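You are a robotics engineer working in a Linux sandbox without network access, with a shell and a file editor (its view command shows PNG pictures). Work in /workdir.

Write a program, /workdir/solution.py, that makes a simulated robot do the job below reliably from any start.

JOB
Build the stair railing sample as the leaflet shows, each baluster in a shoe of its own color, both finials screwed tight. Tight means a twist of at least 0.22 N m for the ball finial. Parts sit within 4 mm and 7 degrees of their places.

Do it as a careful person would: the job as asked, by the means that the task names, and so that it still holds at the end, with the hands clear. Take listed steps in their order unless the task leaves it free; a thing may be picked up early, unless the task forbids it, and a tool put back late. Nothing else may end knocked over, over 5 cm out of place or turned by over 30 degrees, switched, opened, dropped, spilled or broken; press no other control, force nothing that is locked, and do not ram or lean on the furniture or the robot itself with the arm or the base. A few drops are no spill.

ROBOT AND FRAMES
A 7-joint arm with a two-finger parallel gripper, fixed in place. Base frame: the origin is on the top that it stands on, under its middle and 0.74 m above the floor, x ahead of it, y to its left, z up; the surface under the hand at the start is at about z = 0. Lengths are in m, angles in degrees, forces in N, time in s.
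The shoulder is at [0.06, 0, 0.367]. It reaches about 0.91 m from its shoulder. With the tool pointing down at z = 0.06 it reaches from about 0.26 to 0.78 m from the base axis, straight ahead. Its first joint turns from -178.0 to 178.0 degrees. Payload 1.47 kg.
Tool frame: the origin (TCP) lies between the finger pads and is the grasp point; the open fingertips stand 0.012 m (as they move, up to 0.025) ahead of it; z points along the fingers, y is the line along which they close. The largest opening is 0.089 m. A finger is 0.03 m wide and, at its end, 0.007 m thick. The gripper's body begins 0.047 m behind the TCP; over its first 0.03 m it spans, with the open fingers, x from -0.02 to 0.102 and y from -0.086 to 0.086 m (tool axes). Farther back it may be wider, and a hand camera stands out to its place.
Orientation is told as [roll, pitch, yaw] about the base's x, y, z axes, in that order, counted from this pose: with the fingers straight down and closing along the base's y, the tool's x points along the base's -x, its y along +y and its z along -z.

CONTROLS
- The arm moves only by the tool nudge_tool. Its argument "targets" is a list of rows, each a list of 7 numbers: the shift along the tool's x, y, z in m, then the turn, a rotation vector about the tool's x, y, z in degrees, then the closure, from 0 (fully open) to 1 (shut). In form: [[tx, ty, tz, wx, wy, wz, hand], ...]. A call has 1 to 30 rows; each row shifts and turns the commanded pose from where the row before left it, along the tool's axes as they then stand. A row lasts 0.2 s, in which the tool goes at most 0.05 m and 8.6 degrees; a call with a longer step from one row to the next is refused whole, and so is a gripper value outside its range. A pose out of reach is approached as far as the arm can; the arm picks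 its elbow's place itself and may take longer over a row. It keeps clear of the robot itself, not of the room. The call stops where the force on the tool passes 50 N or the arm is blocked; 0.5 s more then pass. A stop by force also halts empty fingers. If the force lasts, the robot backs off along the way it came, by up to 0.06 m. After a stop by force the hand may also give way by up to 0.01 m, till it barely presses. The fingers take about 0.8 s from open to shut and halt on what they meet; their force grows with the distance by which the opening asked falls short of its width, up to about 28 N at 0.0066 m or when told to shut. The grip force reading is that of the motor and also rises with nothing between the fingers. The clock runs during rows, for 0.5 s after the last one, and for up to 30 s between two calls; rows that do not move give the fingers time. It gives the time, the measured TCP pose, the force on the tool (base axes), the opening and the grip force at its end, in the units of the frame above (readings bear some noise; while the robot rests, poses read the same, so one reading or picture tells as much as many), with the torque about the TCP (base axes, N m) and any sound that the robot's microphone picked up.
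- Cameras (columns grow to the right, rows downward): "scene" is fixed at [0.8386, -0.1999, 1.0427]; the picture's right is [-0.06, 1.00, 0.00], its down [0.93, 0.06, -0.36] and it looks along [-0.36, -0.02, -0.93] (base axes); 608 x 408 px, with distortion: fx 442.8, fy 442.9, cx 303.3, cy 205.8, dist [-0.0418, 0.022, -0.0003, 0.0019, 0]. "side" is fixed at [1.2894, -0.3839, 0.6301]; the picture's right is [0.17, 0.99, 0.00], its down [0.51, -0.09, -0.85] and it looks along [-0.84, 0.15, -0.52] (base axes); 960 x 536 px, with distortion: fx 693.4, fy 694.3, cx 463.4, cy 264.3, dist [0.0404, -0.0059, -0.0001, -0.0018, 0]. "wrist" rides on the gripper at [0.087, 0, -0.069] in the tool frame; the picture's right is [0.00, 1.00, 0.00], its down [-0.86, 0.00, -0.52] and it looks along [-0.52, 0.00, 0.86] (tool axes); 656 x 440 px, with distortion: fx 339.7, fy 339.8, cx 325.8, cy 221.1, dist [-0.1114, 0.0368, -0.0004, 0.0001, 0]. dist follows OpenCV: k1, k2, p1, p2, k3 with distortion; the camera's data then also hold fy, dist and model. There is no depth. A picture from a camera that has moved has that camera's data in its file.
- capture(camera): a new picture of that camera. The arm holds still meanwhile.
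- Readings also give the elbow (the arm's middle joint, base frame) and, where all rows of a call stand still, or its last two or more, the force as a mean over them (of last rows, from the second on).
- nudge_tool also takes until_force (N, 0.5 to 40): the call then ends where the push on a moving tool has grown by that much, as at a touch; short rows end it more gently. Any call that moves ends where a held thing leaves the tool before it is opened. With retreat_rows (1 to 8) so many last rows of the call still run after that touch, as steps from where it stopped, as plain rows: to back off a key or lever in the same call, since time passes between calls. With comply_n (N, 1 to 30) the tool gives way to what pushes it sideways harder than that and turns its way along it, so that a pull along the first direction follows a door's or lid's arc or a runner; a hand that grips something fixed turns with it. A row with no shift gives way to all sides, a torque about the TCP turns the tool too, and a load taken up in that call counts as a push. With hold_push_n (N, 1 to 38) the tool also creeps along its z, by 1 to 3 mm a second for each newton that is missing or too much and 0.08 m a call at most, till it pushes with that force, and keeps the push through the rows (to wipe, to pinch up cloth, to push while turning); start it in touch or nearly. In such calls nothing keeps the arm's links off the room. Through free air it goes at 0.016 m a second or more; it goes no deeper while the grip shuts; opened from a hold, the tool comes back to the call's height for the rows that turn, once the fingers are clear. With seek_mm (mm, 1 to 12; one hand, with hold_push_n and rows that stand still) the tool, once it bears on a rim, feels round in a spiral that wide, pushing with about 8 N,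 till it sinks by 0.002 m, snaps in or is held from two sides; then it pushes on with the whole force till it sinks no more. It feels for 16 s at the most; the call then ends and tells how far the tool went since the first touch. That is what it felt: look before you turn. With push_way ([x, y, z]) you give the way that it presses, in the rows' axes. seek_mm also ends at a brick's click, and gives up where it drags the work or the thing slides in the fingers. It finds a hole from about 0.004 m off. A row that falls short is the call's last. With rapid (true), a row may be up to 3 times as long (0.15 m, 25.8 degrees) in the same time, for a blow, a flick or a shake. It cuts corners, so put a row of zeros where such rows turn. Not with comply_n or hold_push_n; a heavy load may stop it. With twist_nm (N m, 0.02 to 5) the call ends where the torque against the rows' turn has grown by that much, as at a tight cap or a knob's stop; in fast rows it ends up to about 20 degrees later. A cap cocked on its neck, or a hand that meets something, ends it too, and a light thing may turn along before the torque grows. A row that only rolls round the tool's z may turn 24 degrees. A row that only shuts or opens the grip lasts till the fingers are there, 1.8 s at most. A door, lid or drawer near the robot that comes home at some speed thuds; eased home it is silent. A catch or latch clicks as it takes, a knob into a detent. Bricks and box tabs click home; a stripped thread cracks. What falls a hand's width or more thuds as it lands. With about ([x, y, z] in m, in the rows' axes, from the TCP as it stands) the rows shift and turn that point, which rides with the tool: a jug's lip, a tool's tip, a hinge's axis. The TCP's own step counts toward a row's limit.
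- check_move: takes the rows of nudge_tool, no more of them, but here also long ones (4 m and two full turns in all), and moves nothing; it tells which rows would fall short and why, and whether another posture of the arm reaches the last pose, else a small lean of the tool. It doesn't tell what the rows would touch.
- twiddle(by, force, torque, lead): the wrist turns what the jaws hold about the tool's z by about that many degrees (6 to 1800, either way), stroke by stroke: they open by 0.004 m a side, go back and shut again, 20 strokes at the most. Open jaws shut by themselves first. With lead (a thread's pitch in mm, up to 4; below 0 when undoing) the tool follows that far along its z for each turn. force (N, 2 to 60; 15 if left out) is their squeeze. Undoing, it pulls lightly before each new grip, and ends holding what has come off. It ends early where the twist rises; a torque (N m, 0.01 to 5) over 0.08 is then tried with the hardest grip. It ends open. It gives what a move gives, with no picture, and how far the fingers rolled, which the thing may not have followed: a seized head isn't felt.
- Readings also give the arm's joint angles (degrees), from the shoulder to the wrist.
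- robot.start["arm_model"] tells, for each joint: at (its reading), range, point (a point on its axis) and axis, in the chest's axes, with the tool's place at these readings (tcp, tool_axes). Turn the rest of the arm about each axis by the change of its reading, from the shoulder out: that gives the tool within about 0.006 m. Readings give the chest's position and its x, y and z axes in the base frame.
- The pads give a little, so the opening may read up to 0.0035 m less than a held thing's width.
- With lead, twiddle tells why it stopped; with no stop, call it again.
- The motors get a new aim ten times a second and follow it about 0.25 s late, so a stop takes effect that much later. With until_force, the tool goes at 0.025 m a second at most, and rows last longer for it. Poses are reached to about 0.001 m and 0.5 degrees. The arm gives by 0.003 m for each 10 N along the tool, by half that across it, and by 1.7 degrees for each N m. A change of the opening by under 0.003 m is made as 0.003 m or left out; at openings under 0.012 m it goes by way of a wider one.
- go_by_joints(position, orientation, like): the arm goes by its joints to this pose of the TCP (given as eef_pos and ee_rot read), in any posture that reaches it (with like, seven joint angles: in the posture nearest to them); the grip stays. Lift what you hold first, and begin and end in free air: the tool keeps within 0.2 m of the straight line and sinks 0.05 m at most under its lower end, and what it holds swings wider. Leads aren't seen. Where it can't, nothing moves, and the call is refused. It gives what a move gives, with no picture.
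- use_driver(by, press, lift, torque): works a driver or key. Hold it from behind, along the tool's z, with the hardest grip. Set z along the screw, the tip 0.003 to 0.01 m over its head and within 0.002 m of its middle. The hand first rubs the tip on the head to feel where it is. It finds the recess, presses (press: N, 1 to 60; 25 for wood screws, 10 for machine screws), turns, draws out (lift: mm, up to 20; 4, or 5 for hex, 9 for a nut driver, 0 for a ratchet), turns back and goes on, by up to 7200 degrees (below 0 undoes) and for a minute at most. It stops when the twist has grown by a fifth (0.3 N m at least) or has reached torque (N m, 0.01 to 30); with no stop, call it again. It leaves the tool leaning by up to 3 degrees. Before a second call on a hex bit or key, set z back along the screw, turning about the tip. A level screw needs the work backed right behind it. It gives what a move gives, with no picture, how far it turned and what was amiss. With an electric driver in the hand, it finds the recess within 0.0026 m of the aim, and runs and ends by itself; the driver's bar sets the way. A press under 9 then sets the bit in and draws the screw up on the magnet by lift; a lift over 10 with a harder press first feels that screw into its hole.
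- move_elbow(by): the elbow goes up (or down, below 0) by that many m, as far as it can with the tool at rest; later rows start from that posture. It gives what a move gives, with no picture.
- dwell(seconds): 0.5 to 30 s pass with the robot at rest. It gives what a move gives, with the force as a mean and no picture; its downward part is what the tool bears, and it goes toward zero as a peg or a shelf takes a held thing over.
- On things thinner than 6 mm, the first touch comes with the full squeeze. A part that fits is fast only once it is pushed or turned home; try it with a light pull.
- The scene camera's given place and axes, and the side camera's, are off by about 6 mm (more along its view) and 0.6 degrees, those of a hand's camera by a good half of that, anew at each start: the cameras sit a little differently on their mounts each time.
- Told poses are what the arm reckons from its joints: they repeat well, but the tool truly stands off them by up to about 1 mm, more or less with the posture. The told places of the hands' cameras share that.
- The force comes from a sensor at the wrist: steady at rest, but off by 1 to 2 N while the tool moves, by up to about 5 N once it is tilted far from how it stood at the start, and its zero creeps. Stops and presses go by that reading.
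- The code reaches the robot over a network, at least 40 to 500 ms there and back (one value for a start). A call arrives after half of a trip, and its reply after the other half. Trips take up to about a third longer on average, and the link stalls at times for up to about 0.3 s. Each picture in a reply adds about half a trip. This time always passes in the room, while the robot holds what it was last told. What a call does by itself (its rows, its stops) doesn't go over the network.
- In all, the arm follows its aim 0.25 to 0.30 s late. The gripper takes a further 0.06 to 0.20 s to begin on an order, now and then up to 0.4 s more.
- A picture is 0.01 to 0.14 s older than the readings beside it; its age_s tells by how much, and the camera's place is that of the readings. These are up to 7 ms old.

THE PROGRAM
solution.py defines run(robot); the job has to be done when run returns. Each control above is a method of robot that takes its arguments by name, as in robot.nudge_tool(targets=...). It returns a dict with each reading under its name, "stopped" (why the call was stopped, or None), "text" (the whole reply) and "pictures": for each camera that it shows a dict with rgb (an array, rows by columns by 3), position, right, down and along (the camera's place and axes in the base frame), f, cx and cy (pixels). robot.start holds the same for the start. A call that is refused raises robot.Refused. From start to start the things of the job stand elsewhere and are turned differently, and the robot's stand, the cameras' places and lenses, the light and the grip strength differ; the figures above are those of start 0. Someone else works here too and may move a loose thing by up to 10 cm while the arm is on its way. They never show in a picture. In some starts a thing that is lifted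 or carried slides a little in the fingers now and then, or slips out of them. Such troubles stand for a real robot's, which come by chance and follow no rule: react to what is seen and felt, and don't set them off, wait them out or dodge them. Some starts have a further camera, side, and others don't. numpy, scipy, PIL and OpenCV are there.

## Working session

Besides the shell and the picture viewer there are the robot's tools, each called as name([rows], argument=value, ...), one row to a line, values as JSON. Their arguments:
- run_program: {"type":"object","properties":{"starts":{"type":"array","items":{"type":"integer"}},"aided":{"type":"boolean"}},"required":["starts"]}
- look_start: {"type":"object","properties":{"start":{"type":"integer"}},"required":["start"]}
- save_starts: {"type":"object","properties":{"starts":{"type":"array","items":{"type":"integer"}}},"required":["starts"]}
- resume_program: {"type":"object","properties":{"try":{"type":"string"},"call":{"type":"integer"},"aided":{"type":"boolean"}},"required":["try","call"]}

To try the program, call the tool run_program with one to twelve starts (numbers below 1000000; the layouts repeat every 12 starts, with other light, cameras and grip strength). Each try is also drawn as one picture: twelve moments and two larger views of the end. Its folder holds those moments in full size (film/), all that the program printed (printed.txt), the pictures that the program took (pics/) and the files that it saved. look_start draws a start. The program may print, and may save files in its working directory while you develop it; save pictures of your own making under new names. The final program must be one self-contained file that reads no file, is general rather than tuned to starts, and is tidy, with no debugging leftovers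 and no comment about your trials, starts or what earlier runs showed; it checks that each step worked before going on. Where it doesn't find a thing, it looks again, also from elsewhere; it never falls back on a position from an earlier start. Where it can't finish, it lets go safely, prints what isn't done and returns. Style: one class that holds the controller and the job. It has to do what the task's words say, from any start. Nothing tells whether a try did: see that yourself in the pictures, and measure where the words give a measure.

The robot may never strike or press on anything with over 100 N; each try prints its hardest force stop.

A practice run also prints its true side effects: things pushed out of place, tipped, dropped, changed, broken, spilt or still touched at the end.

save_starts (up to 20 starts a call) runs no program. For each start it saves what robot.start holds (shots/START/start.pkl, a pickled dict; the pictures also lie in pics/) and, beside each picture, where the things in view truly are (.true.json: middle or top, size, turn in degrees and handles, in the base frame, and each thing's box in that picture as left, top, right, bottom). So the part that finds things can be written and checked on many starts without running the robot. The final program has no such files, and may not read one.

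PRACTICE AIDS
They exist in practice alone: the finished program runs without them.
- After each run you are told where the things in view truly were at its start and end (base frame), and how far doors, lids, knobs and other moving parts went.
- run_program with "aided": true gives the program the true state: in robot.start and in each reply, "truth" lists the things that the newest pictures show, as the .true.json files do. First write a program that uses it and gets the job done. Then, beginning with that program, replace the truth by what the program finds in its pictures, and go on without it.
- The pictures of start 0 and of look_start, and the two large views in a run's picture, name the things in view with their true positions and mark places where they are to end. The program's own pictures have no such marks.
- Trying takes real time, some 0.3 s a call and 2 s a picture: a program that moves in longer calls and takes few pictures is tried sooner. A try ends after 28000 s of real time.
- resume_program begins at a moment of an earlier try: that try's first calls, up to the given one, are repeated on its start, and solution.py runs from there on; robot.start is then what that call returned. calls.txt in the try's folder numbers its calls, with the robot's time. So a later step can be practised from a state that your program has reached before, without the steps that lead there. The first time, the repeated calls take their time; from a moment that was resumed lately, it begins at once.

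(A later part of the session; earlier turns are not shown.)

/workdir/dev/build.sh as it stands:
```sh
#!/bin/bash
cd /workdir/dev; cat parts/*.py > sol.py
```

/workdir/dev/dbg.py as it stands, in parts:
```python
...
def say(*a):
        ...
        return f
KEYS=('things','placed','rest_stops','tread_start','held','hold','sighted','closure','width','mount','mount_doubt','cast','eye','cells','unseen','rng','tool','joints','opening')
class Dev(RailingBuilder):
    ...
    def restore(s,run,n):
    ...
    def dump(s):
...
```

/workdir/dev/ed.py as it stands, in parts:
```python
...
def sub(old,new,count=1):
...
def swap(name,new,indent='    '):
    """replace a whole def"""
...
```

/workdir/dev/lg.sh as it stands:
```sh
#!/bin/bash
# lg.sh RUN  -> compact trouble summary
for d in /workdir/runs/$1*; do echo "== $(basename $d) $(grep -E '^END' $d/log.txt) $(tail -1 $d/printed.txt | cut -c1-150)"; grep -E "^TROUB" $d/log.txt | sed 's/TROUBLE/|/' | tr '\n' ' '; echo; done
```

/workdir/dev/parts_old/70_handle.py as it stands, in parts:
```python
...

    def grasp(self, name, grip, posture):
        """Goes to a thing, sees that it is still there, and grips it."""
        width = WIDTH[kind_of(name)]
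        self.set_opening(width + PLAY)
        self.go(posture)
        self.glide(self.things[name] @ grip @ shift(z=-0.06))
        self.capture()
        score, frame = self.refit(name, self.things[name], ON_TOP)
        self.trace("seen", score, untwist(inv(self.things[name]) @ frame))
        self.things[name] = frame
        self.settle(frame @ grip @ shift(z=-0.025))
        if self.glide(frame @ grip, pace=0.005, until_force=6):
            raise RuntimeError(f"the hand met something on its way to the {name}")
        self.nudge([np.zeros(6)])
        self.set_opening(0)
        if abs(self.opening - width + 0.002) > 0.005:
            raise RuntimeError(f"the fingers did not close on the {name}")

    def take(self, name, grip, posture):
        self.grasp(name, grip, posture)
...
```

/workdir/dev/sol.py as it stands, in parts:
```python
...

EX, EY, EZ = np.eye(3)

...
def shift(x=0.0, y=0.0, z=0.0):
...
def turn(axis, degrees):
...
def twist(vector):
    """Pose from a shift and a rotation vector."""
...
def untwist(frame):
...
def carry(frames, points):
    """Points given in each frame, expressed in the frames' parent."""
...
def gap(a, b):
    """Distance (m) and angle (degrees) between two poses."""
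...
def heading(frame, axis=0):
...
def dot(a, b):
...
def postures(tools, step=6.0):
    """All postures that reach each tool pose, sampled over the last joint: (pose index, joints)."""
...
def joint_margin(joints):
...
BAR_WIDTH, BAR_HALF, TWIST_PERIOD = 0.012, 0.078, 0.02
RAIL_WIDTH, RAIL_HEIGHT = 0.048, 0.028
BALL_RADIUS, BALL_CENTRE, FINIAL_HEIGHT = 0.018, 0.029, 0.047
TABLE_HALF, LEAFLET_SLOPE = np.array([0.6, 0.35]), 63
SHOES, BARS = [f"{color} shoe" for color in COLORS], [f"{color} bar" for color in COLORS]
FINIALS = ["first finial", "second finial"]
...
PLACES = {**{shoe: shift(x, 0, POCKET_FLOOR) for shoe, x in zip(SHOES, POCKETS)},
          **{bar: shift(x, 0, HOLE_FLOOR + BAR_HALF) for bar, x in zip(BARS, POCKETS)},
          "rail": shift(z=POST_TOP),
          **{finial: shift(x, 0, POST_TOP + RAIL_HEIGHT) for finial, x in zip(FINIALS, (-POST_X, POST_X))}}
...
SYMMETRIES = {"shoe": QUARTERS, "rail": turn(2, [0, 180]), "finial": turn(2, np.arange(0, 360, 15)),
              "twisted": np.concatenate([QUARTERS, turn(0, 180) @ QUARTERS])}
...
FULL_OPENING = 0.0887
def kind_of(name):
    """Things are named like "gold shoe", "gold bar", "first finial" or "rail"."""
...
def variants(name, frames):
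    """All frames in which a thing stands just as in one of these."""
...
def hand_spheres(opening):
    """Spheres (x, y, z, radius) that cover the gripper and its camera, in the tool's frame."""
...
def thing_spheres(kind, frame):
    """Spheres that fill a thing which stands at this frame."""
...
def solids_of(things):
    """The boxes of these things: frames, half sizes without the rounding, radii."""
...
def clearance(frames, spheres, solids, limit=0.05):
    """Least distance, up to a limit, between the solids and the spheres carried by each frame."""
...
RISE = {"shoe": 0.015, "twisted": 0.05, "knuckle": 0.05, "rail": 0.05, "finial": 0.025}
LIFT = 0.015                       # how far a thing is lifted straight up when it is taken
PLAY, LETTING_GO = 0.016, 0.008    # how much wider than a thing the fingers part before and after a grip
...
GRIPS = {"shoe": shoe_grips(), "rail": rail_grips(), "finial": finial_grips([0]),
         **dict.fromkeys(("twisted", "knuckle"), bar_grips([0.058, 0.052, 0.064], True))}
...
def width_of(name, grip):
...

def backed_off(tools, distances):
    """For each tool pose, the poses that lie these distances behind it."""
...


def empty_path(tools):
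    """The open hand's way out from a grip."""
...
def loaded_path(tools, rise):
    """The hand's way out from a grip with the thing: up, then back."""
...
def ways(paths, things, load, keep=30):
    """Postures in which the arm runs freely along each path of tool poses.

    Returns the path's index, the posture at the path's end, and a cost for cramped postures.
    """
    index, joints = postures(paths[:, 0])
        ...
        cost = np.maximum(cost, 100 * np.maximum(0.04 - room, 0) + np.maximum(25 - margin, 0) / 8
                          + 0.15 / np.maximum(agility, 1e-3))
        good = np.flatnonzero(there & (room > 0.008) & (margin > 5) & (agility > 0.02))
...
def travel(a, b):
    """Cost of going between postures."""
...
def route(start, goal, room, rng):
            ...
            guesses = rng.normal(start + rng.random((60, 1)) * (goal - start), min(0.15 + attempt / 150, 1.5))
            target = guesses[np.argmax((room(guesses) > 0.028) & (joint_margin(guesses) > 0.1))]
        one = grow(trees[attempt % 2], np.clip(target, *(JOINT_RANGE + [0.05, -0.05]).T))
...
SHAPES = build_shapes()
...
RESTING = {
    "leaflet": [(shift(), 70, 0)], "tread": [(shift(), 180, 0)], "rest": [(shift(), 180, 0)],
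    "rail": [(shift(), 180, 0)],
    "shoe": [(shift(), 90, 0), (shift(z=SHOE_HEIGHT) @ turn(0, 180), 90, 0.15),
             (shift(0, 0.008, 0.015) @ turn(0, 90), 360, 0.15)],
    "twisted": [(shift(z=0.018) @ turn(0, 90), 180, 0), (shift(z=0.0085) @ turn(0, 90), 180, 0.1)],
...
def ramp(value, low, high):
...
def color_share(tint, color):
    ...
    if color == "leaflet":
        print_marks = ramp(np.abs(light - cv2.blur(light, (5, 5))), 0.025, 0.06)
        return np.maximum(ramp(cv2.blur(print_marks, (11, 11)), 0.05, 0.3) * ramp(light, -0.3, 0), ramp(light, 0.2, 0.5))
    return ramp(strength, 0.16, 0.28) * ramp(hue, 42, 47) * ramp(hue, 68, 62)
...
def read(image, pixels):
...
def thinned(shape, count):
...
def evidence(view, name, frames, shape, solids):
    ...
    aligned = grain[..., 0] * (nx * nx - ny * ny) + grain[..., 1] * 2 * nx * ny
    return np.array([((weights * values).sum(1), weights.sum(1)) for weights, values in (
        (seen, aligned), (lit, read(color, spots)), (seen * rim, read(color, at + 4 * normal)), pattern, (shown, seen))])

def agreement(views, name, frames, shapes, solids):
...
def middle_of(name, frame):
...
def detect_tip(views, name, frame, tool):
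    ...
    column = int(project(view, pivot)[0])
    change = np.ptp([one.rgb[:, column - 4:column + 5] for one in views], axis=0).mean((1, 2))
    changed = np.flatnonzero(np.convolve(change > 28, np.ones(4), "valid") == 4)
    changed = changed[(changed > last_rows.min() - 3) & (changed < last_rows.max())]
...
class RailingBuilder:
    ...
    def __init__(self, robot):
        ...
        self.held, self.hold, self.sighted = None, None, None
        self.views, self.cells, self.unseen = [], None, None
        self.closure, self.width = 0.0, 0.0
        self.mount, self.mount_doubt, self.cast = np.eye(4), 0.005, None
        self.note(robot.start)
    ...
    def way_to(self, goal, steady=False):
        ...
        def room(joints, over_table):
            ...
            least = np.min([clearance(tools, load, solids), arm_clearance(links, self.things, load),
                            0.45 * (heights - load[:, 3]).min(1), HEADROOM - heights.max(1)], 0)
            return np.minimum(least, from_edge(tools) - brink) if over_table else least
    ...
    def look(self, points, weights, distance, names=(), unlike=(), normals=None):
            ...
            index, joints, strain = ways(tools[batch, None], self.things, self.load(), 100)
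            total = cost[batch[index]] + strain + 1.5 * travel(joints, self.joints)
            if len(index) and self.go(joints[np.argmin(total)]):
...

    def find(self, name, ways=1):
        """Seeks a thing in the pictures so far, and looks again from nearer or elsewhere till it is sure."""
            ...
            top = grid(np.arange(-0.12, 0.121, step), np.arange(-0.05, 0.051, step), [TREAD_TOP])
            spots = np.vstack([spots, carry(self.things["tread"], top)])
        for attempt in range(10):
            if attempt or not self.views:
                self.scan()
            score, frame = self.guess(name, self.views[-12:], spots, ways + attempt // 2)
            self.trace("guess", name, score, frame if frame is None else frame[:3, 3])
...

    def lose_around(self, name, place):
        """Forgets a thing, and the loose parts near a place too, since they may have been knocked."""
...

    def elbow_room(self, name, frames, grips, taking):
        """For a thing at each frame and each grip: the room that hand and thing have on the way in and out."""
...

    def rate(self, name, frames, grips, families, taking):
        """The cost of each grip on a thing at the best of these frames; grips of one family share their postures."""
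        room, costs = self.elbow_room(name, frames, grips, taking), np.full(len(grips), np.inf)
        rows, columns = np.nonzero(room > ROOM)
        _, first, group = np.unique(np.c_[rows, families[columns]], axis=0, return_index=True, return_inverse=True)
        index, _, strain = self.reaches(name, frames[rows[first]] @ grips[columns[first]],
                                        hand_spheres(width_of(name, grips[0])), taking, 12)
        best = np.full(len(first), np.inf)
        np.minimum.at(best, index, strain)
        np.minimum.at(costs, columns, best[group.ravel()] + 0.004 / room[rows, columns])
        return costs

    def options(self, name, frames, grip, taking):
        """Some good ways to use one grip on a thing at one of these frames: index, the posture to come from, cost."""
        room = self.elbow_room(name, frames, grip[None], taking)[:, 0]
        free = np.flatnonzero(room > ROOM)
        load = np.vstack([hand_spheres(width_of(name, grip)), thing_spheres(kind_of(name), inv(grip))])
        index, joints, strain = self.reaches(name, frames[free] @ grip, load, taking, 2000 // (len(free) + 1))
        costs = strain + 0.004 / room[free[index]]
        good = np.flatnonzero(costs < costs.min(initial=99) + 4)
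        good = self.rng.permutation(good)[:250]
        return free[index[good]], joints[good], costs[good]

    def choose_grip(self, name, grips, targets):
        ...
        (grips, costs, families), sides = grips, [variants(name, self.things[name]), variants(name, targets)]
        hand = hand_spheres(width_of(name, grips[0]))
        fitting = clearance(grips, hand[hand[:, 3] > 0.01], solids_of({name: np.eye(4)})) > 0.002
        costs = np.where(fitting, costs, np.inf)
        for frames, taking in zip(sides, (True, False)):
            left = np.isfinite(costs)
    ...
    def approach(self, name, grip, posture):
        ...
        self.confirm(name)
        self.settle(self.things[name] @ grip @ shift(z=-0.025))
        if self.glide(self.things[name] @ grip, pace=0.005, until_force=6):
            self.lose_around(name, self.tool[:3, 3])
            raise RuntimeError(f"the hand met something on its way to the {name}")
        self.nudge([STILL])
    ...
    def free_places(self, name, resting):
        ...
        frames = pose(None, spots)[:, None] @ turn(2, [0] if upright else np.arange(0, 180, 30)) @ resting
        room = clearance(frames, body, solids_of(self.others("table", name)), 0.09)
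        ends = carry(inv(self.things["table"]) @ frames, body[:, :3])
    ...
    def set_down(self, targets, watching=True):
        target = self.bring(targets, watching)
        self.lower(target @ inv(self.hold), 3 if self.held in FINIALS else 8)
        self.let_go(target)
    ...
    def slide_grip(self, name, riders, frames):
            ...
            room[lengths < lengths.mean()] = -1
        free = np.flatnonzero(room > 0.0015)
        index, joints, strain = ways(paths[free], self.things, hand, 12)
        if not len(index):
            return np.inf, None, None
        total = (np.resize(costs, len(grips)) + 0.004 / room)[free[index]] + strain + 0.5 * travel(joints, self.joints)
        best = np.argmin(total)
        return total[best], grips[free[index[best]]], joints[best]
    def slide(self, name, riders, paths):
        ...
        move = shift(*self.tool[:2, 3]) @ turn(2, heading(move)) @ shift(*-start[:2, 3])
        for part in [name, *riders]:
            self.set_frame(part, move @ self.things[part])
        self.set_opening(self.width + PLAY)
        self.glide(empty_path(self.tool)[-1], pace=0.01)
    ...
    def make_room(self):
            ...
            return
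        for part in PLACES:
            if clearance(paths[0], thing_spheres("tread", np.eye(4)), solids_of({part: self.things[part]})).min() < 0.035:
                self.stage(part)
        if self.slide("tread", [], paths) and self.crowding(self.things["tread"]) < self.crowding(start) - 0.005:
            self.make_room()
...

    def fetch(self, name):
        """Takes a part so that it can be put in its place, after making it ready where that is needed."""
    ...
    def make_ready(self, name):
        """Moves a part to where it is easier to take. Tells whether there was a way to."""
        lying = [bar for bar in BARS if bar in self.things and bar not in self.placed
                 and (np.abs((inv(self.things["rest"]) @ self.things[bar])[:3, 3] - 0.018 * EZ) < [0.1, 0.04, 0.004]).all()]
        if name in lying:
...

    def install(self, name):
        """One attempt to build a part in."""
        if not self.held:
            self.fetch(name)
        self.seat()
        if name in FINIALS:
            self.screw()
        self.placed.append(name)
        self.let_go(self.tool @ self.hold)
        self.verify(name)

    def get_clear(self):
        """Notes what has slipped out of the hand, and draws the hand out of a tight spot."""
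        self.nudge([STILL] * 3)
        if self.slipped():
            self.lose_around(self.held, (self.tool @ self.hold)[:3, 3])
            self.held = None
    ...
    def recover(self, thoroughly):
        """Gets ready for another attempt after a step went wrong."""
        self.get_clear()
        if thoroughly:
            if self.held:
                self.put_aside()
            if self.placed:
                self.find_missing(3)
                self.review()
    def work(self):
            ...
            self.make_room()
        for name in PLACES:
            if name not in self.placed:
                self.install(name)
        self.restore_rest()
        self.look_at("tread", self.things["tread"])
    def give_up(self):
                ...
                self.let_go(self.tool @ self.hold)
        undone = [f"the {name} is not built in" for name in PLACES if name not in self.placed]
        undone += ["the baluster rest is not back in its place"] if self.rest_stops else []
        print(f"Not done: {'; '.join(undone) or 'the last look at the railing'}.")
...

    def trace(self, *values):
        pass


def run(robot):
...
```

```bash
cd /workdir/dev; cp -r parts parts_025; cat > /tmp/e.py <<'E'
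import sys;sys.path.insert(0,'/workdir/dev')
from ed import *
sub('''    change = np.ptp([one.rgb[:, column - 4:column + 5] for one in views], axis=0).mean((1, 2))
    changed = np.flatnonzero(np.convolve(change > 28, np.ones(4), "valid") == 4)''','''    change = np.ptp([np.log(one.rgb[:, column - 4:column + 5] + 30) for one in views], axis=0).mean((1, 2))
    changed = np.flatnonzero(np.convolve(change > 0.35, np.ones(4), "valid") == 4)''')
# postures
sub('''    Returns the path's index, the posture at the path's end, and a cost for cramped postures.
''','''    Returns the path's index, the posture at the path's end, and a cost for cramped postures and a wrist bent back.
''')
sub('''                          + 0.15 / np.maximum(agility, 1e-3))''','''                          + 0.15 / np.maximum(agility, 1e-3) + 5 * (joints[:, 5] < 0))''')
sub('''guesses[np.argmax((room(guesses) > 0.028) & (joint_margin(guesses) > 0.1))]''','''guesses[np.argmax((room(guesses) > 0.028) * (1 + (guesses[:, 5] > 0.2)))]''')
sub('''                            0.45 * (heights - load[:, 3]).min(1), HEADROOM - heights.max(1)], 0)''','''                            0.45 * (heights - load[:, 3]).min(1), HEADROOM - heights.max(1),
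                            0.1 * joint_margin(joints)], 0)''')
sub('''            total = cost[batch[index]] + strain + 1.5 * travel(joints, self.joints)''','''            total = cost[batch[index]] + strain ** 2 / 2 + 1.5 * travel(joints, self.joints)''')
# bumps
sub('''        self.views, self.cells, self.unseen = [], None, None
''','''        self.views, self.cells, self.unseen = [], None, None
        self.bumps, self.reserved = [], {}
''')
swap('elbow_room','''
    def tightness(self, name, frames, grips, taking):
        """For a thing at each frame and each grip: a cost for lack of room on the way in and out, and for bumps."""
        kind, width, solids = kind_of(name), width_of(name, grips[0]), solids_of(self.others(name))
        tools = frames[:, None] @ grips
        loaded = loaded_path(tools, LIFT if taking else RISE[kind])
        room = np.where(tools[..., 2, 2] < 0.05, 0.02, 0)
        for paths, spheres, allowance in (
                (loaded[:, :, :1], hand_spheres(width), 0),
                (empty_path(tools), hand_spheres(width + (PLAY if taking else LETTING_GO)), 0),
                (loaded[:, :, 1:], hand_spheres(width), 0),
                (loaded[:, :, 1:] @ inv(grips)[:, None], thing_spheres(kind, np.eye(4)), 0.009 * taking)):
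            free = room > ROOM
            room[free] = np.minimum(room[free], clearance(paths[free], spheres, solids, 0.02).min(1) + allowance)
        return np.where(room > ROOM, 0.004 / np.maximum(room, ROOM), np.inf) + self.bumpiness(tools)

    def bumpiness(self, tools):
        """A cost for tool poses like those at which the fingers have met something before."""
        return sum(2 * (norm(tools[..., :3, 3] - bump[:3, 3], axis=-1) < 0.02)
                   * (np.abs(tools[..., :3, 1] @ bump[:3, 1]) > 0.9) for bump in self.bumps)
''')
swap('rate','''
    def rate(self, name, frames, grips, families, taking):
        """The cost of each grip on a thing at the best of these frames; grips of one family share their postures."""
        tight, costs = self.tightness(name, frames, grips, taking), np.full(len(grips), np.inf)
        rows, columns = np.nonzero(np.isfinite(tight))
        _, first, group = np.unique(np.c_[rows, families[columns]], axis=0, return_index=True, return_inverse=True)
        index, _, strain = self.reaches(name, frames[rows[first]] @ grips[columns[first]],
                                        hand_spheres(width_of(name, grips[0])), taking, 12)
        best = np.full(len(first), np.inf)
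        np.minimum.at(best, index, strain)
        np.minimum.at(costs, columns, best[group.ravel()] + tight[rows, columns])
        return costs
''')
swap('options','''
    def options(self, name, frames, grip, taking):
        """Some good ways to use one grip on a thing at one of these frames: index, the posture to come from, cost."""
        tight = self.tightness(name, frames, grip[None], taking)[:, 0]
        free = np.flatnonzero(np.isfinite(tight))
        load = np.vstack([hand_spheres(width_of(name, grip)), thing_spheres(kind_of(name), inv(grip))])
        index, joints, strain = self.reaches(name, frames[free] @ grip, load, taking, 2000 // (len(free) + 1))
        costs = strain + tight[free[index]]
        good = self.rng.permutation(np.flatnonzero(costs < costs.min(initial=99) + 4))[:250]
        return free[index[good]], joints[good], costs[good]
''')
sub('''        free = np.flatnonzero(room > 0.0015)
        index, joints, strain = ways(paths[free], self.things, hand, 12)
        if not len(index):
            return np.inf, None, None
        total = (np.resize(costs, len(grips)) + 0.004 / room)[free[index]] + strain + 0.5 * travel(joints, self.joints)
''','''        free = np.flatnonzero(room > ROOM)
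        index, joints, strain = ways(paths[free], self.things, hand, 12)
        if not len(index):
            return np.inf, None, None
        costs = np.resize(costs, len(grips)) + 0.004 / np.maximum(room, ROOM) + self.bumpiness(entry[:, 0])
        total = costs[free[index]] + strain + 0.5 * travel(joints, self.joints)
''')
sub('''        self.settle(self.things[name] @ grip @ shift(z=-0.025))
        if self.glide(self.things[name] @ grip, pace=0.005, until_force=6):
            self.lose_around(name, self.tool[:3, 3])
''','''        goal = self.things[name] @ grip
        self.settle(goal @ shift(z=-0.025))
        if self.glide(goal, pace=0.005, until_force=6) and gap(self.tool, goal)[0] > 0.0015:
            self.bumps.append(goal)
            self.lose_around(name, self.tool[:3, 3])
''')
swap('lose_around','''
    def parts_near(self, spheres, distance):
        """The loose parts that lie within a distance of these spheres."""
        return [part for part, frame in self.others(*self.placed).items()
                if part in PLACES and clearance(np.eye(4), spheres, solids_of({part: frame}), distance) < distance]

    def lose_around(self, name, place):
        """Forgets a thing, and the loose parts near a place too, since they may have been knocked."""
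        for part in self.parts_near(np.array([[*place[:2], 0, 0]]), 0.11):
            del self.things[part]
        self.lose(name, place)
''')
sub('''        for part in [name, *riders]:
            self.lose(part, place)
''','''        for part in [name, *riders, *self.parts_near(thing_spheres(name, self.things[name]), 0.01)]:
            self.lose(part, place)
''')
sub('''        for part in PLACES:
            if clearance(paths[0], thing_spheres("tread", np.eye(4)), solids_of({part: self.things[part]})).min() < 0.035:
                self.stage(part)
''','''        self.reserved = {"moved tread": paths[0, -1]}
        for part in self.parts_near(np.vstack([thing_spheres("tread", frame) for frame in paths[0]]), 0.035):
            self.stage(part)
''')
sub('''room = clearance(frames, body, solids_of(self.others("table", name)), 0.09)''','''room = clearance(frames, body, solids_of({**self.others("table", name), **self.reserved}), 0.09)''')
# parts that are on their place already
swap('take','''
    def grasp(self, name, grip, posture):
        self.approach(name, grip, posture)
        self.pinch(name)
        miss = untwist(inv(self.tool) @ self.things.pop(name) @ grip)
        self.held = name
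        self.hold = self.sighted = twist(miss * [1, 0, 1, 0, 1, 0]) @ inv(grip)
        # A small difference is the camera's bias, which stays the same while the thing is held.
        self.sighted, moved = self.sight_held([self.capture()])
        self.trace("gripped", miss, untwist(self.sighted @ inv(self.hold)))
        if moved > 0.0035:
            self.hold = self.sighted

    def take(self, name, grip, posture):
        self.grasp(name, grip, posture)
        if self.glide(*loaded_path(self.tool, LIFT)[1::2], pace=0.01):
            raise RuntimeError(f"the arm was stopped while lifting the {name}")
        self.check_hold([self.capture()])
''')
swap('seat','''
    def is_begun(self, name):
        """Whether a part has been left on or in its place."""
        if name not in self.things:
            return False
        offsets = inv(self.things["tread"] @ PLACES[name]) @ variants(name, self.things[name])
        return any(np.less(gap(offset, shift(z=max(offset[2, 3], 0))), [0.004, 10]).all() for offset in offsets)

    def grasp_anew(self, name):
        """Takes hold of a part that has been left on or in its place, without lifting it."""
        grips, costs, _ = GRIPS[kind_of(name)]
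        frames = variants(name, self.things[name])
        for grip in grips[np.argsort(costs + self.tightness(name, frames, grips, False).min(0))[:40]]:
            way, starts, strain = self.options(name, frames, grip, False)
            if len(way) and fitting(name, grip[None])[0]:
                best = np.argmin(strain)
                return self.grasp(name, SYMMETRIES[kind_of(name)][way[best]] @ grip, starts[best])
        raise RuntimeError(f"there is no grip on the {name}")

    def line_up(self):
        """Brings the held part to just above its place."""
        name = self.held
        if name in BARS and self.opening > BAR_WIDTH + 0.0021:
            raise RuntimeError(f"the {name} is held by its corners")
        place = inv(self.things["tread"]) @ self.bring(self.things["tread"] @ PLACES[name])
        if name in FINIALS and self.tool[2, 2] > -np.cos(np.radians(7)):
            raise RuntimeError(f"the {name} is held askew")
        self.confirm("tread")
        self.settle(shift(z=SEATS[kind_of(name)][0]) @ self.things["tread"] @ place @ inv(self.hold))

    def seat(self):
        """Lowers the held part into its place, feeling for that where it stops short. Returns the height left."""
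        name = self.held
        height = self.tool[2, 3] - (self.tool @ self.hold)[2, 3] + PLACES[name][2, 3]
        self.lower(height, 5)
        before, seeks = np.inf, [] if name in BARS else [4, 6, 4]
        while not self.slipped():
            short = self.tool[2, 3] - height
            self.trace("short", short * 1e3)
            if short < SEATS[kind_of(name)][1]:
                return short
            if short < before - 0.001:
                self.press(8, 6)
            elif seeks:
                self.press(8, 2, seek_mm=seeks.pop())
            else:
                break
            before = short
        raise RuntimeError(f"the {name} did not go into its place")
''')
swap('lower','''
    def lower(self, height, force):
        """Lowers the tool till it is just past a height or meets something."""
        self.glide(shift(z=height - self.tool[2, 3] - 0.003) @ self.tool, pace=0.003, until_force=force)
''')
sub('self.lower(target @ inv(self.hold), 3','self.lower((target @ inv(self.hold))[2, 3], 3')
swap('screw','''
    def twiddle(self, degrees):
        """Turns the finial between the fingers. Returns how far down its thread that took it, and why it ended."""
        reply = self.robot.twiddle(by=degrees, force=15, torque=TIGHT, lead=float(np.sign(degrees) * 1000 * LEAD))
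        stopped = self.note(reply)
        self.closure = 1 - self.opening / FULL_OPENING
        return LEAD * reply["fingers rolled"] / 360, stopped or ""

    def screw(self, height):
        """Turns the held finial down its stud by about this height, till it is tight."""
        name, self.held = self.held, None
        for _ in range(4):
            sunk, stopped = self.twiddle(1080)
            height -= sunk
            if stopped:
                break
        if "twist" in stopped and height > 0.003:
            self.twiddle(-360)
        self.held = name
        if "twist" not in stopped or height > 0.003:
            self.let_go(shift(z=max(height, 0)) @ self.things["tread"] @ PLACES[name])
            raise RuntimeError(f"the {name} is not screwed home yet")
''')
swap('install','''
    def install(self, name):
        """One attempt to build a part in."""
        if self.is_begun(name):
            self.grasp_anew(name)
        else:
            if not self.held:
                self.fetch(name)
            self.line_up()
        height = self.seat()
        if name in FINIALS:
            self.screw(height)
        self.placed.append(name)
        self.let_go(self.tool @ self.hold)
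        self.verify(name)
''')
sub('''        hand = hand_spheres(width_of(name, grips[0]))
        fitting = clearance(grips, hand[hand[:, 3] > 0.01], solids_of({name: np.eye(4)})) > 0.002
        costs = np.where(fitting, costs, np.inf)
''','''        costs = np.where(fitting(name, grips), costs, np.inf)
''')
sub('''def backed_off(tools''','''def fitting(name, grips):
    """Whether the thing keeps clear of the gripper's body in each grip."""
    hand = hand_spheres(width_of(name, grips[0]))
    return clearance(grips, hand[hand[:, 3] > 0.01], solids_of({name: np.eye(4)})) > 0.002


def backed_off(tools''')
sub('''BALL_RADIUS, BALL_CENTRE, FINIAL_HEIGHT = 0.018, 0.029, 0.047''','''BALL_RADIUS, BALL_CENTRE, FINIAL_HEIGHT, LEAD = 0.018, 0.029, 0.047, 0.00125''')
sub('''    def find(self, name, ways=1):''','''    def find_on_place(self, name):
        """Tells whether a part that got lost has come down on or in its own place."""
        kind, place = kind_of(name), self.things["tread"] @ PLACES[name]
        frames, views = shift(z=np.arange(0, SEATS[kind][0], 0.0015)) @ place, []
        self.things[name] = frames[-1]
        for _ in range(2):
            views.append(self.look_at(name, place, views))
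        del self.things[name]
        solids, shapes = self.screens(name), [thinned(SHAPES[kind], 100)] * 2
        frame = frames[np.argmax(agreement(views, name, frames, shapes, solids)[0])]
        fitted = fit(views, name, frame, middle_of(name, frame), CLOSE_BY, solids)[0]
        self.views += views
        self.trace("on place", name, match(views, name, fitted, solids), untwist(inv(place) @ fitted))
        if likeness(*match(views, name, fitted, solids)) > SEEN and np.less(gap(frame, fitted), [0.005, 7]).all():
            self.things[name] = frame
        return name in self.things

    def find(self, name, ways=1):''')
sub('''            spots = np.vstack([spots, carry(self.things["tread"], top)])
''','''            spots = np.vstack([spots, carry(self.things["tread"], top)])
            over_place = norm((self.things["tread"] @ PLACES[name] - self.tool)[:2, 3]) < 0.12
            if over_place and self.find_on_place(name):
                return
''')
E
python3 /tmp/e.py; sh build.sh; grep -n "elbow_room" sol.py; grep -n "reply\[" sol.py
```

```text
1035:        self.opening, self.joints = reply["opening"], np.radians(reply["joint angles"])
1036:        self.tool = pose(Rotation.from_euler("xyz", reply["ee_rot"], degrees=True).as_matrix() @ DOWN[:3, :3],
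1037:                         reply["eef_pos"])
1038:        return reply["stopped"]
1782:        return LEAD * reply["fingers rolled"] / 360, stopped or ""
```

```bash
cd /workdir/dev; cat > /tmp/e.py <<'E'
import sys;sys.path.insert(0,'/workdir/dev')
from ed import *
sub('''            over_place = norm((self.things["tread"] @ PLACES[name] - self.tool)[:2, 3]) < 0.12
            if over_place and self.find_on_place(name):
                return
''','')
sub('''"""Tells whether a part that got lost has come down on or in its own place."""''','''"""Looks whether a part that got lost has come down on or in its own place."""''')
sub('''            self.things[name] = frame
        return name in self.things
''','''            self.things[name] = frame
''')
sub('''        self.get_clear()
        if thoroughly:
''','''        self.get_clear()
        for name in self.unbuilt()[:1]:
            if self.tread_start is not None and "tread" in self.things and name not in (*self.things, self.held):
                self.find_on_place(name)
        if thoroughly:
''')
sub('''    def fetch(self, name):''','''    def unbuilt(self):
        return [name for name in PLACES if name not in self.placed]

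    def fetch(self, name):''')
sub('''        for name in PLACES:
            if name not in self.placed:
                self.install(name)
''','''        for name in self.unbuilt():
            self.install(name)
''')
sub('''for name in PLACES if name not in self.placed]
        undone +=''','''for name in self.unbuilt()]
        undone +=''')
E
python3 /tmp/e.py; sh build.sh; sed -i "s/^KEYS=('things',/KEYS=('bumps','reserved','things',/" dbg.py; grep INSTALL ../runs/025_start27/log.txt | tail -3
cp ../solution.py wrap.py
cat > ../solution.py <<'E'
import sys;sys.path.insert(0,'/workdir/dev')
from dbg import *
import traceback
def run(robot):
    sol.print=lambda t:None if t.startswith('Trouble') else print(t[:60])
    b=Dev(robot);b.restore('025_start27',704)
    try:
        b.lose('second finial',b.tool[:3,3]);b.recover(False);b.build()
    except Exception as e: print(traceback.format_exc()[-900:])
    finally: b.dump();say('END cpu %.0f'%time.process_time())
E
```

```text
INSTALL first finial call 513 cpu 124
INSTALL second finial call 609 cpu 138
INSTALL second finial call 704 cpu 154
```

resume_program(try="025_start27", call=704, aided=true)

```text
start 27: the program ran to its end; ended at 1532 s after 77 calls; force stops 0; side effects: none; picture: runs/026_start27/film.png
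truly, at the start (base frame, m): black baluster shoe middle [0.427, 0.128, 0.01], turned 135.0 degrees; black twisted baluster middle [0.701, -0.384, 0.018], turned 113.0 degrees; gold baluster shoe middle [0.331, 0.199, 0.01], turned 160.0 degrees; gold knuckle baluster middle [0.721, -0.432, 0.018], turned 113.0 degrees; silver baluster shoe middle [0.554, -0.025, 0.01], turned -143.0 degrees; silver twisted baluster middle [0.741, -0.48, 0.018], turned 113.0 degrees; copper baluster shoe middle [0.471, 0.044, 0.01], turned -18.0 degrees; copper knuckle baluster middle [0.681, -0.336, 0.018], turned 113.0 degrees; oak handrail middle [0.548, -0.113, 0.014], turned 138.0 degrees; ball finial middle [0.254, -0.166, 0.018], turned 19.0 degrees; ball finial middle [0.223, 0.084, 0.018], turned 95.0 degrees; stair tread middle [0.468, -0.195, 0.098], turned 137.0 degrees
truly, at the end (base frame, m): black baluster shoe middle [0.529, -0.253, 0.037], turned -43.0 degrees; black twisted baluster middle [0.529, -0.253, 0.088], turned -133.0 degrees; gold baluster shoe middle [0.489, -0.214, 0.037], turned 137.0 degrees; gold knuckle baluster middle [0.489, -0.214, 0.088], turned 137.0 degrees; silver baluster shoe middle [0.447, -0.176, 0.037], turned -133.0 degrees; silver twisted baluster middle [0.447, -0.176, 0.088], turned 137.0 degrees; copper baluster shoe middle [0.406, -0.137, 0.037], turned -43.0 degrees; copper knuckle baluster middle [0.406, -0.137, 0.088], turned 137.0 degrees; oak handrail middle [0.469, -0.195, 0.17], turned 137.0 degrees; ball finial middle [0.571, -0.292, 0.208], turned 142.0 degrees; ball finial middle [0.365, -0.098, 0.208], turned -124.0 degrees; railing leaflet middle [0.493, -0.567, 0.133], turned 130.0 degrees; stair tread middle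 [0.468, -0.195, 0.098], turned 137.0 degrees
The railing is built.
```

```bash
cd /workdir/runs; grep -E "^\*|TROUB|rolled|INSTALL" 026_start27/log.txt | cut -c1-150 | head -16
```

```text
* on place second finial [1377.8  985.9 1000. ] [-0.2  0.5  6.1  2.9  1.4 -0.1]
INSTALL second finial call 713 cpu 2
* seen second finial 1.52 0.98 [-0.2  0.3  0.   0.   0.  -2.6]
* gripped [-0.  -0.2  0.2 -1.7 -1.7  4.4] [ 0.2  0.1 -0.5  0.4 10.3  0. ]
* short 6.00
     TEXT fingers rolled: 1080.0 | strokes: 7
     TEXT fingers rolled: 611.0 | strokes: 6 | stopped: the twist at the wrist rose to the torque asked for
* seen tread 1.70 0.10 [-0.5  0.2  0.   0.   0.  -0.9]
* sits second finial 1.23 0.98 [-0.3  0.5  0.4  0.4 -0.1 -0.1]
* seen tread 1.29 0.42 [ 0.3 -0.1 -0.   0.   0.  -2.8]
* sits second finial 1.39 0.99 [-0.2  0.7 -0.2  2.2 -2.9  0.3]
* slide rest [-52.9  -7.8   0.    0.    0.  786.4] inf
* slide rest [-52.9 -22.8   0.    0.    0.  786.4] inf
* slide rest [-52.9   7.2   0.    0.    0.  786.4] inf
* slide rest [-67.9  -7.8   0.    0.    0.  786.4] inf
* slide rest [-67.9 -22.8   0.    0.    0.  786.4] inf
```

```bash
cd /workdir/dev; cat > sl.py <<'E'
import glob,re,sys
for d in sorted(sum([glob.glob('/workdir/runs/%s*'%a) for a in sys.argv[1:]],[])):
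    try: L=open(d+'/log.txt').read().split('\n')
    except: continue
    name=None;g=0;out=[];t0=0;p0=None
    for i,l in enumerate(L):
        if l.startswith('* grip '): name=' '.join(l.split()[2:4])
        m=re.search(r' t(\d+) p(\[[^]]*\])',l)
        if m: t,p=int(m[1]),eval(m[2])
        if l.startswith('* gripped'): g+=1;t0=t;p0=p
        if 'held thing left' in l and m: out.append('%s grasp%d +%ds d%.2f z%.2f %s'%(name,g,t-t0,sum((a-b)**2 for a,b in zip(p,p0 or p))**.5,p[2],l.split()[0]))
    if out: print(d.split('/')[-1],g,out)
E
python3 sl.py 01 02
```

```text
022_start19 15 ['black shoe grasp1 +2s d0.06 z0.09 #63']
022_start21 7 ['black shoe grasp1 +2s d0.05 z0.09 #48', 'black shoe grasp2 +3s d0.07 z0.11 #70']
022_start23 9 ['black shoe grasp1 +1s d0.05 z0.08 #49', 'silver shoe grasp4 +2s d0.06 z0.09 #145']
023_start23 11 ['first finial grasp11 +6s d0.16 z0.18 #474']
024_start10 13 ['black shoe grasp2 +6s d0.15 z0.14 #114', 'first finial grasp13 +15s d0.32 z0.11 #657']
024_start21 20 ['black shoe grasp1 +10s d0.15 z0.18 #53', 'black shoe grasp2 +41s d0.51 z0.10 #94', 'copper shoe grasp8 +2s d0.04 z0.07 #330']
024_start23 2 ['gold shoe grasp2 +9s d0.28 z0.24 #96']
024_start6 14 ['copper bar grasp9 +119s d0.28 z0.05 #591']
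025_start23 15 ['first finial grasp11 +3s d0.05 z0.08 #524', 'second finial grasp15 +2s d0.05 z0.27 #687']
025_start27 14 ['second finial grasp14 +3s d0.05 z0.27 #718']
025_start32 15 ['second finial grasp12 +2s d0.02 z0.06 #674']
```

```bash
cd /workdir/dev; cat > final.py <<'E'
import re,ast
s=open('/workdir/dev/sol.py').read()
s=s.replace('''
    def trace(self, *values):
        pass
''','')
s=re.sub(r'\n *self\.trace\(.*\)(?=\n)','',s)
assert 'trace' not in s
tree=ast.parse(s)
open('/workdir/solution.py','w').write(s)
names=[n.name for n in ast.walk(tree) if isinstance(n,ast.FunctionDef)]+[t.id for n in tree.body if isinstance(n,ast.Assign) for x in n.targets for t in ast.walk(x) if isinstance(t,ast.Name)]
print('unused',[n for n in names if len(re.findall(r'\b%s\b'%n,s))<2])
for f in ast.walk(tree):
    if isinstance(f,ast.FunctionDef):
        st={t.id for t in ast.walk(f) if isinstance(t,ast.Name) and isinstance(t.ctx,ast.Store)}|{a.arg for a in f.args.args};ld={t.id for t in ast.walk(f) if isinstance(t,ast.Name) and isinstance(t.ctx,ast.Load)}
        if st-ld-{'_','self'}: print(f.name,st-ld)
for i,l in enumerate(s.split('\n')):
    if len(l)>120: print(i+1,l.strip())
print(s.count('\n'),'lines')
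E
python3 final.py
```

```text
unused ['run', '__init__', 'EY']
657 return np.maximum(ramp(cv2.blur(print_marks, (11, 11)), 0.05, 0.3) * ramp(light, -0.3, 0), ramp(light, 0.2, 0.5))
772 (seen, aligned), (lit, read(color, spots)), (seen * rim, read(color, at + 4 * normal)), pattern, (shown, seen))])
1254 found = detect(views, name, across, solids, [(turn(2, heading(self.things["rest"])) @ RESTING[kind][0][0], 20, 0)])
1537 if len(chosen) < (3 if upright else 6) and all(np.dot(gap(frame, other), [12, 0.025]) > 1 for other in chosen):
1713 and (np.abs((inv(self.things["rest"]) @ self.things[bar])[:3, 3] - 0.018 * EZ) < [0.1, 0.04, 0.004]).all()]
1906 lines
```

```bash
cd /workdir/dev; cat > /tmp/e.py <<'E'
import sys;sys.path.insert(0,'/workdir/dev')
from ed import *
sub('EX, EY, EZ = np.eye(3)','EX, EZ = np.eye(3)[[0, 2]]')
sub('''        print_marks = ramp(np.abs(light - cv2.blur(light, (5, 5))), 0.025, 0.06)
        return np.maximum(ramp(cv2.blur(print_marks, (11, 11)), 0.05, 0.3) * ramp(light, -0.3, 0), ramp(light, 0.2, 0.5))''','''        lettering = cv2.blur(ramp(np.abs(light - cv2.blur(light, (5, 5))), 0.025, 0.06), (11, 11))
        return np.maximum(ramp(lettering, 0.05, 0.3) * ramp(light, -0.3, 0), ramp(light, 0.2, 0.5))''')
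sub('''    return np.array([((weights * values).sum(1), weights.sum(1)) for weights, values in (
        (seen, aligned), (lit, read(color, spots)), (seen * rim, read(color, at + 4 * normal)), pattern, (shown, seen))])''','''    cues = (seen, aligned), (lit, read(color, spots)), (seen * rim, read(color, at + 4 * normal)), pattern, (shown, seen)
    return np.array([((weights * values).sum(1), weights.sum(1)) for weights, values in cues])'''.replace('''    cues = (seen, aligned), (lit, read(color, spots)), (seen * rim, read(color, at + 4 * normal)), pattern, (shown, seen)''','''    inner, outer = read(color, spots), read(color, at + 4 * normal)
    cues = (seen, aligned), (lit, inner), (seen * rim, outer), pattern, (shown, seen)'''))
sub('''            found = detect(views, name, across, solids, [(turn(2, heading(self.things["rest"])) @ RESTING[kind][0][0], 20, 0)])''','''            lying = turn(2, heading(self.things["rest"])) @ RESTING[kind][0][0]
            found = detect(views, name, across, solids, [(lying, 20, 0)])''')
sub('''            if len(chosen) < (3 if upright else 6) and all(np.dot(gap(frame, other), [12, 0.025]) > 1 for other in chosen):''','''            if len(chosen) < (3 if upright else 6) and all(np.dot(gap(frame, one), [12, 0.025]) > 1 for one in chosen):''')
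sub('''        lying = [bar for bar in BARS if bar in self.things and bar not in self.placed
                 and (np.abs((inv(self.things["rest"]) @ self.things[bar])[:3, 3] - 0.018 * EZ) < [0.1, 0.04, 0.004]).all()]''','''        on_rest = inv(self.things["rest"] @ shift(z=0.018))
        lying = [bar for bar in BARS if (np.abs(on_rest @ self.things[bar])[:3, 3] < [0.1, 0.04, 0.004]).all()]''')
E
python3 /tmp/e.py; sh build.sh; python3 final.py; grep -l "EY" *.py | head
```

```text
unused ['run', '__init__']
1908 lines
dbg.py
```

run_program(starts=[34,35])

```text
start 34: the program ran to its end; ended at 1993 s after 1185 calls; force stops 0; side effects: none; picture: runs/027_start34/film.png
truly, at the start (base frame, m): black baluster shoe middle [0.296, -0.251, 0.01], turned -6.0 degrees; black twisted baluster middle [-0.139, -0.448, 0.018], turned 12.0 degrees; gold baluster shoe middle [0.375, -0.049, 0.01], turned -101.0 degrees; gold knuckle baluster middle [-0.19, -0.459, 0.018], turned 12.0 degrees; silver baluster shoe middle [0.288, 0.078, 0.01], turned -78.0 degrees; silver twisted baluster middle [-0.241, -0.47, 0.018], turned 12.0 degrees; copper baluster shoe middle [0.379, -0.14, 0.01], turned -27.0 degrees; copper knuckle baluster middle [-0.089, -0.437, 0.018], turned 12.0 degrees; oak handrail middle [0.163, -0.291, 0.014], turned 51.0 degrees; ball finial middle [0.182, 0.061, 0.018], turned -90.0 degrees; ball finial middle [0.367, 0.055, 0.018], turned -147.0 degrees; stair tread middle [0.082, -0.181, 0.098], turned 49.0 degrees
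truly, at the end (base frame, m): black baluster shoe middle [0.054, -0.237, 0.037], turned 30.0 degrees; black twisted baluster middle [0.054, -0.238, 0.088], turned -150.0 degrees; gold baluster shoe middle [0.102, -0.209, 0.037], turned -150.0 degrees; gold knuckle baluster middle [0.102, -0.21, 0.088], turned -150.0 degrees; silver baluster shoe middle [0.151, -0.182, 0.037], turned -150.0 degrees; silver twisted baluster middle [0.151, -0.181, 0.088], turned -150.0 degrees; copper baluster shoe middle [0.199, -0.154, 0.037], turned -60.0 degrees; copper knuckle baluster middle [0.199, -0.153, 0.088], turned -150.0 degrees; oak handrail middle [0.127, -0.195, 0.17], turned 30.0 degrees; ball finial middle [0.249, -0.124, 0.208], turned 62.0 degrees; ball finial middle [0.004, -0.267, 0.208], turned -29.0 degrees; stair tread middle [0.127, -0.195, 0.098], turned 30.0 degrees
Trouble: the arm fell short.
Trouble: the arm fell short.
Trouble: the second finial is not screwed home yet.
The railing is built.

start 35: the program ran to its end; ended at 3032 s after 1209 calls; force stops 0; side effects: finial on the floor; pressed on wall end with the arm or base; picture: runs/027_start35/film.png
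truly, at the start (base frame, m): black baluster shoe middle [-0.006, 0.261, 0.01], turned 25.0 degrees; black twisted baluster middle [0.744, 0.272, 0.018], turned 150.0 degrees; gold baluster shoe middle [0.207, 0.129, 0.01], turned 117.0 degrees; gold knuckle baluster middle [0.789, 0.246, 0.018], turned 150.0 degrees; silver baluster shoe middle [0.373, 0.411, 0.01], turned 59.0 degrees; silver twisted baluster middle [0.834, 0.221, 0.018], turned 150.0 degrees; copper baluster shoe middle [0.182, 0.297, 0.01], turned -117.0 degrees; copper knuckle baluster middle [0.699, 0.298, 0.018], turned 150.0 degrees; oak handrail middle [0.386, 0.349, 0.014], turned -175.0 degrees; ball finial middle [0.089, 0.373, 0.018], turned 151.0 degrees; ball finial middle [0.197, 0.229, 0.018], turned -105.0 degrees
truly, at the end (base frame, m): black baluster shoe middle [0.521, 0.212, 0.037], turned 95.0 degrees; black twisted baluster middle [0.52, 0.212, 0.088], turned -175.0 degrees; gold baluster shoe middle [0.464, 0.207, 0.037], turned -85.0 degrees; gold knuckle baluster middle [0.464, 0.207, 0.088], turned -175.0 degrees; silver baluster shoe middle [0.409, 0.203, 0.037], turned 95.0 degrees; silver twisted baluster middle [0.409, 0.203, 0.088], turned -175.0 degrees; copper baluster shoe middle [0.353, 0.198, 0.037], turned -175.0 degrees; copper knuckle baluster middle [0.353, 0.198, 0.088], turned -175.0 degrees; oak handrail middle [0.437, 0.205, 0.17], turned -175.0 degrees; ball finial middle [0.339, 0.968, -0.723], turned -2.0 degrees; ball finial middle [0.197, 0.229, 0.018], turned -105.0 degrees; stair tread middle [0.436, 0.205, 0.098], turned -175.0 degrees
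Trouble: there is no clear way to the gold shoe.
Trouble: there is no clear way to the gold shoe.
Trouble: there is no clear way to the gold shoe.
Trouble: there is no clear way to the gold shoe.
Trouble: the arm was stopped while lifting the copper shoe.
Trouble: the arm was stopped on its way.
Trouble: the first finial is not to be found.
Trouble: the arm was stopped on its way.
Trouble: the first finial is not to be found.
Trouble: the first finial is not to be found.
Trouble: the first finial is not to be found.
Trouble: the arm was stopped on its way.
Trouble: the first finial is not to be found.
Trouble: the first finial is not to be found.
Trouble: the first finial is not to be found.
Not done: the first finial is not built in; the second finial is not built in; the baluster rest is not back in its place.
```

```bash
cd /workdir/dev; cp wrap.py ../solution.py; ls ../runs/027_start35/pics | wc -l; python3 - <<'E'
import cv2
im=cv2.imread('/workdir/runs/027_start35/film.png');print(im.shape)
cv2.imwrite('/workdir/out/a.png',cv2.resize(im,None,fx=1200/im.shape[1],fy=1200/im.shape[1],interpolation=cv2.INTER_AREA))
E
```

```text
404
(1000, 1280, 3)
```

View /workdir/out/a.png

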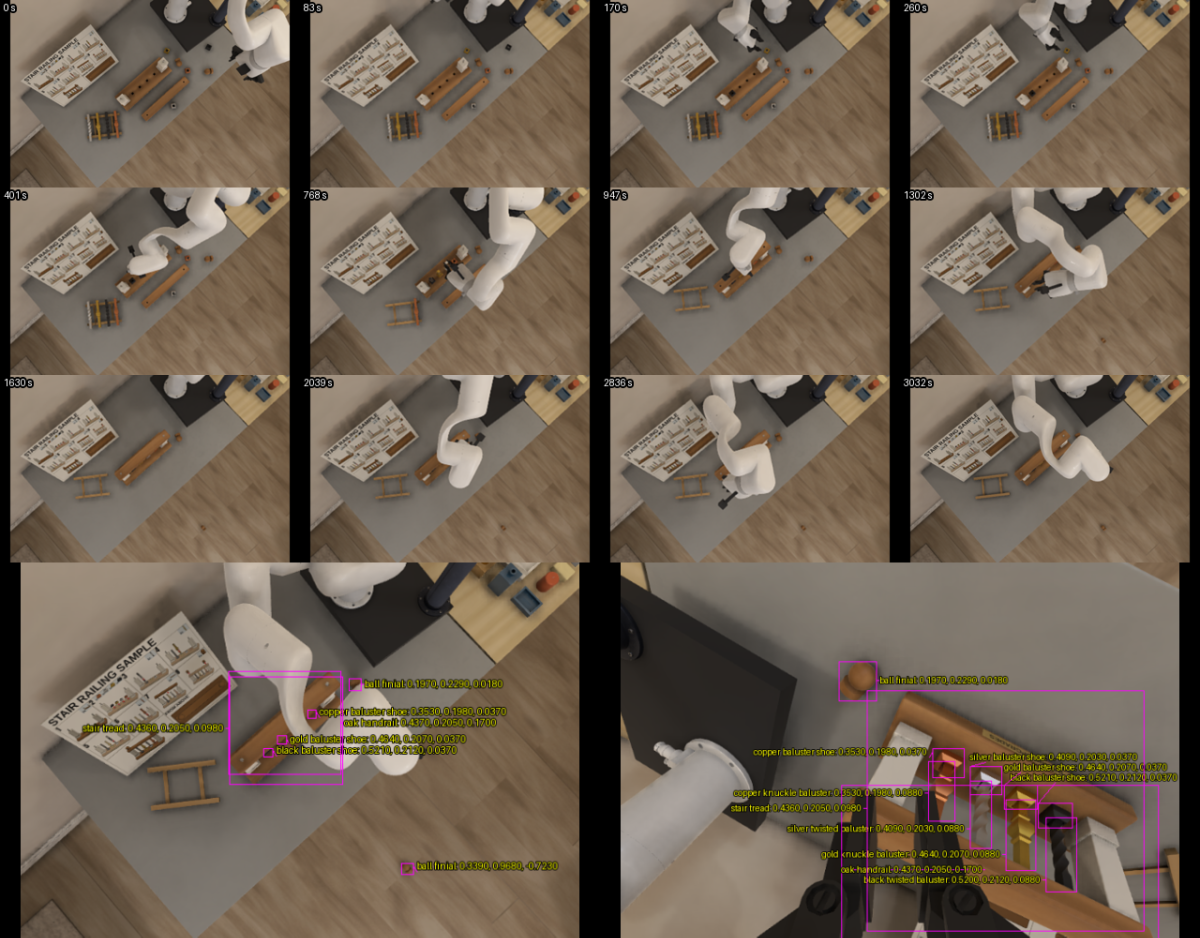

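run_program(starts=[35], aided=true)

```text
start 35: the program ran to its end; ended at 446 s after 433 calls; force stops 0; side effects: none; picture: runs/028_start35/film.png
truly, at the start (base frame, m): black baluster shoe middle [-0.006, 0.261, 0.01], turned 25.0 degrees; black twisted baluster middle [0.744, 0.272, 0.018], turned 150.0 degrees; gold baluster shoe middle [0.207, 0.129, 0.01], turned 117.0 degrees; gold knuckle baluster middle [0.789, 0.246, 0.018], turned 150.0 degrees; silver baluster shoe middle [0.373, 0.411, 0.01], turned 59.0 degrees; silver twisted baluster middle [0.834, 0.221, 0.018], turned 150.0 degrees; copper baluster shoe middle [0.182, 0.297, 0.01], turned -117.0 degrees; copper knuckle baluster middle [0.699, 0.298, 0.018], turned 150.0 degrees; oak handrail middle [0.386, 0.349, 0.014], turned -175.0 degrees; ball finial middle [0.089, 0.373, 0.018], turned 151.0 degrees; ball finial middle [0.197, 0.229, 0.018], turned -105.0 degrees
truly, at the end (base frame, m): black baluster shoe middle [0.521, 0.212, 0.037], turned 95.0 degrees; black twisted baluster middle [0.744, 0.272, 0.018], turned 150.0 degrees; gold baluster shoe middle [0.384, 0.05, 0.01], turned 161.0 degrees; gold knuckle baluster middle [0.789, 0.246, 0.018], turned 150.0 degrees; silver baluster shoe middle [0.373, 0.411, 0.01], turned 59.0 degrees; silver twisted baluster middle [0.834, 0.221, 0.018], turned 150.0 degrees; copper baluster shoe middle [0.182, 0.297, 0.01], turned -117.0 degrees; copper knuckle baluster middle [0.699, 0.298, 0.018], turned 150.0 degrees; oak handrail middle [0.386, 0.349, 0.014], turned -175.0 degrees; ball finial middle [0.089, 0.373, 0.018], turned 151.0 degrees; ball finial middle [0.197, 0.229, 0.018], turned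 -105.0 degrees; stair tread middle [0.436, 0.205, 0.098], turned -175.0 degrees; railing leaflet middle [0.686, -0.076, 0.133], turned -177.0 degrees; baluster rest middle [0.766, 0.259, 0.006], turned 150.0 degrees
Not done: the gold shoe is not built in; the silver shoe is
```

```bash
cd /workdir/dev; bash lg.sh 028 | cut -c1-700; python3 sl.py 028
```

```text
== 028_start35 END cpu 91 Not done: the gold shoe is not built in; the silver shoe is 
| the arm fell short #105 | the arm fell short #114 | there is no clear way to the gold shoe #163 | there is no clear way to the gold shoe #227 | there is no clear way to the gold shoe #267 | there is no clear way to the gold shoe #331 | the arm fell short #352 | the arm fell short #364 | the gold shoe cannot be put there as it is held #427 | the gold shoe cannot be put there as it is held #428 
028_start35 2 ['gold shoe grasp2 +61s d0.25 z0.17 #430']
```

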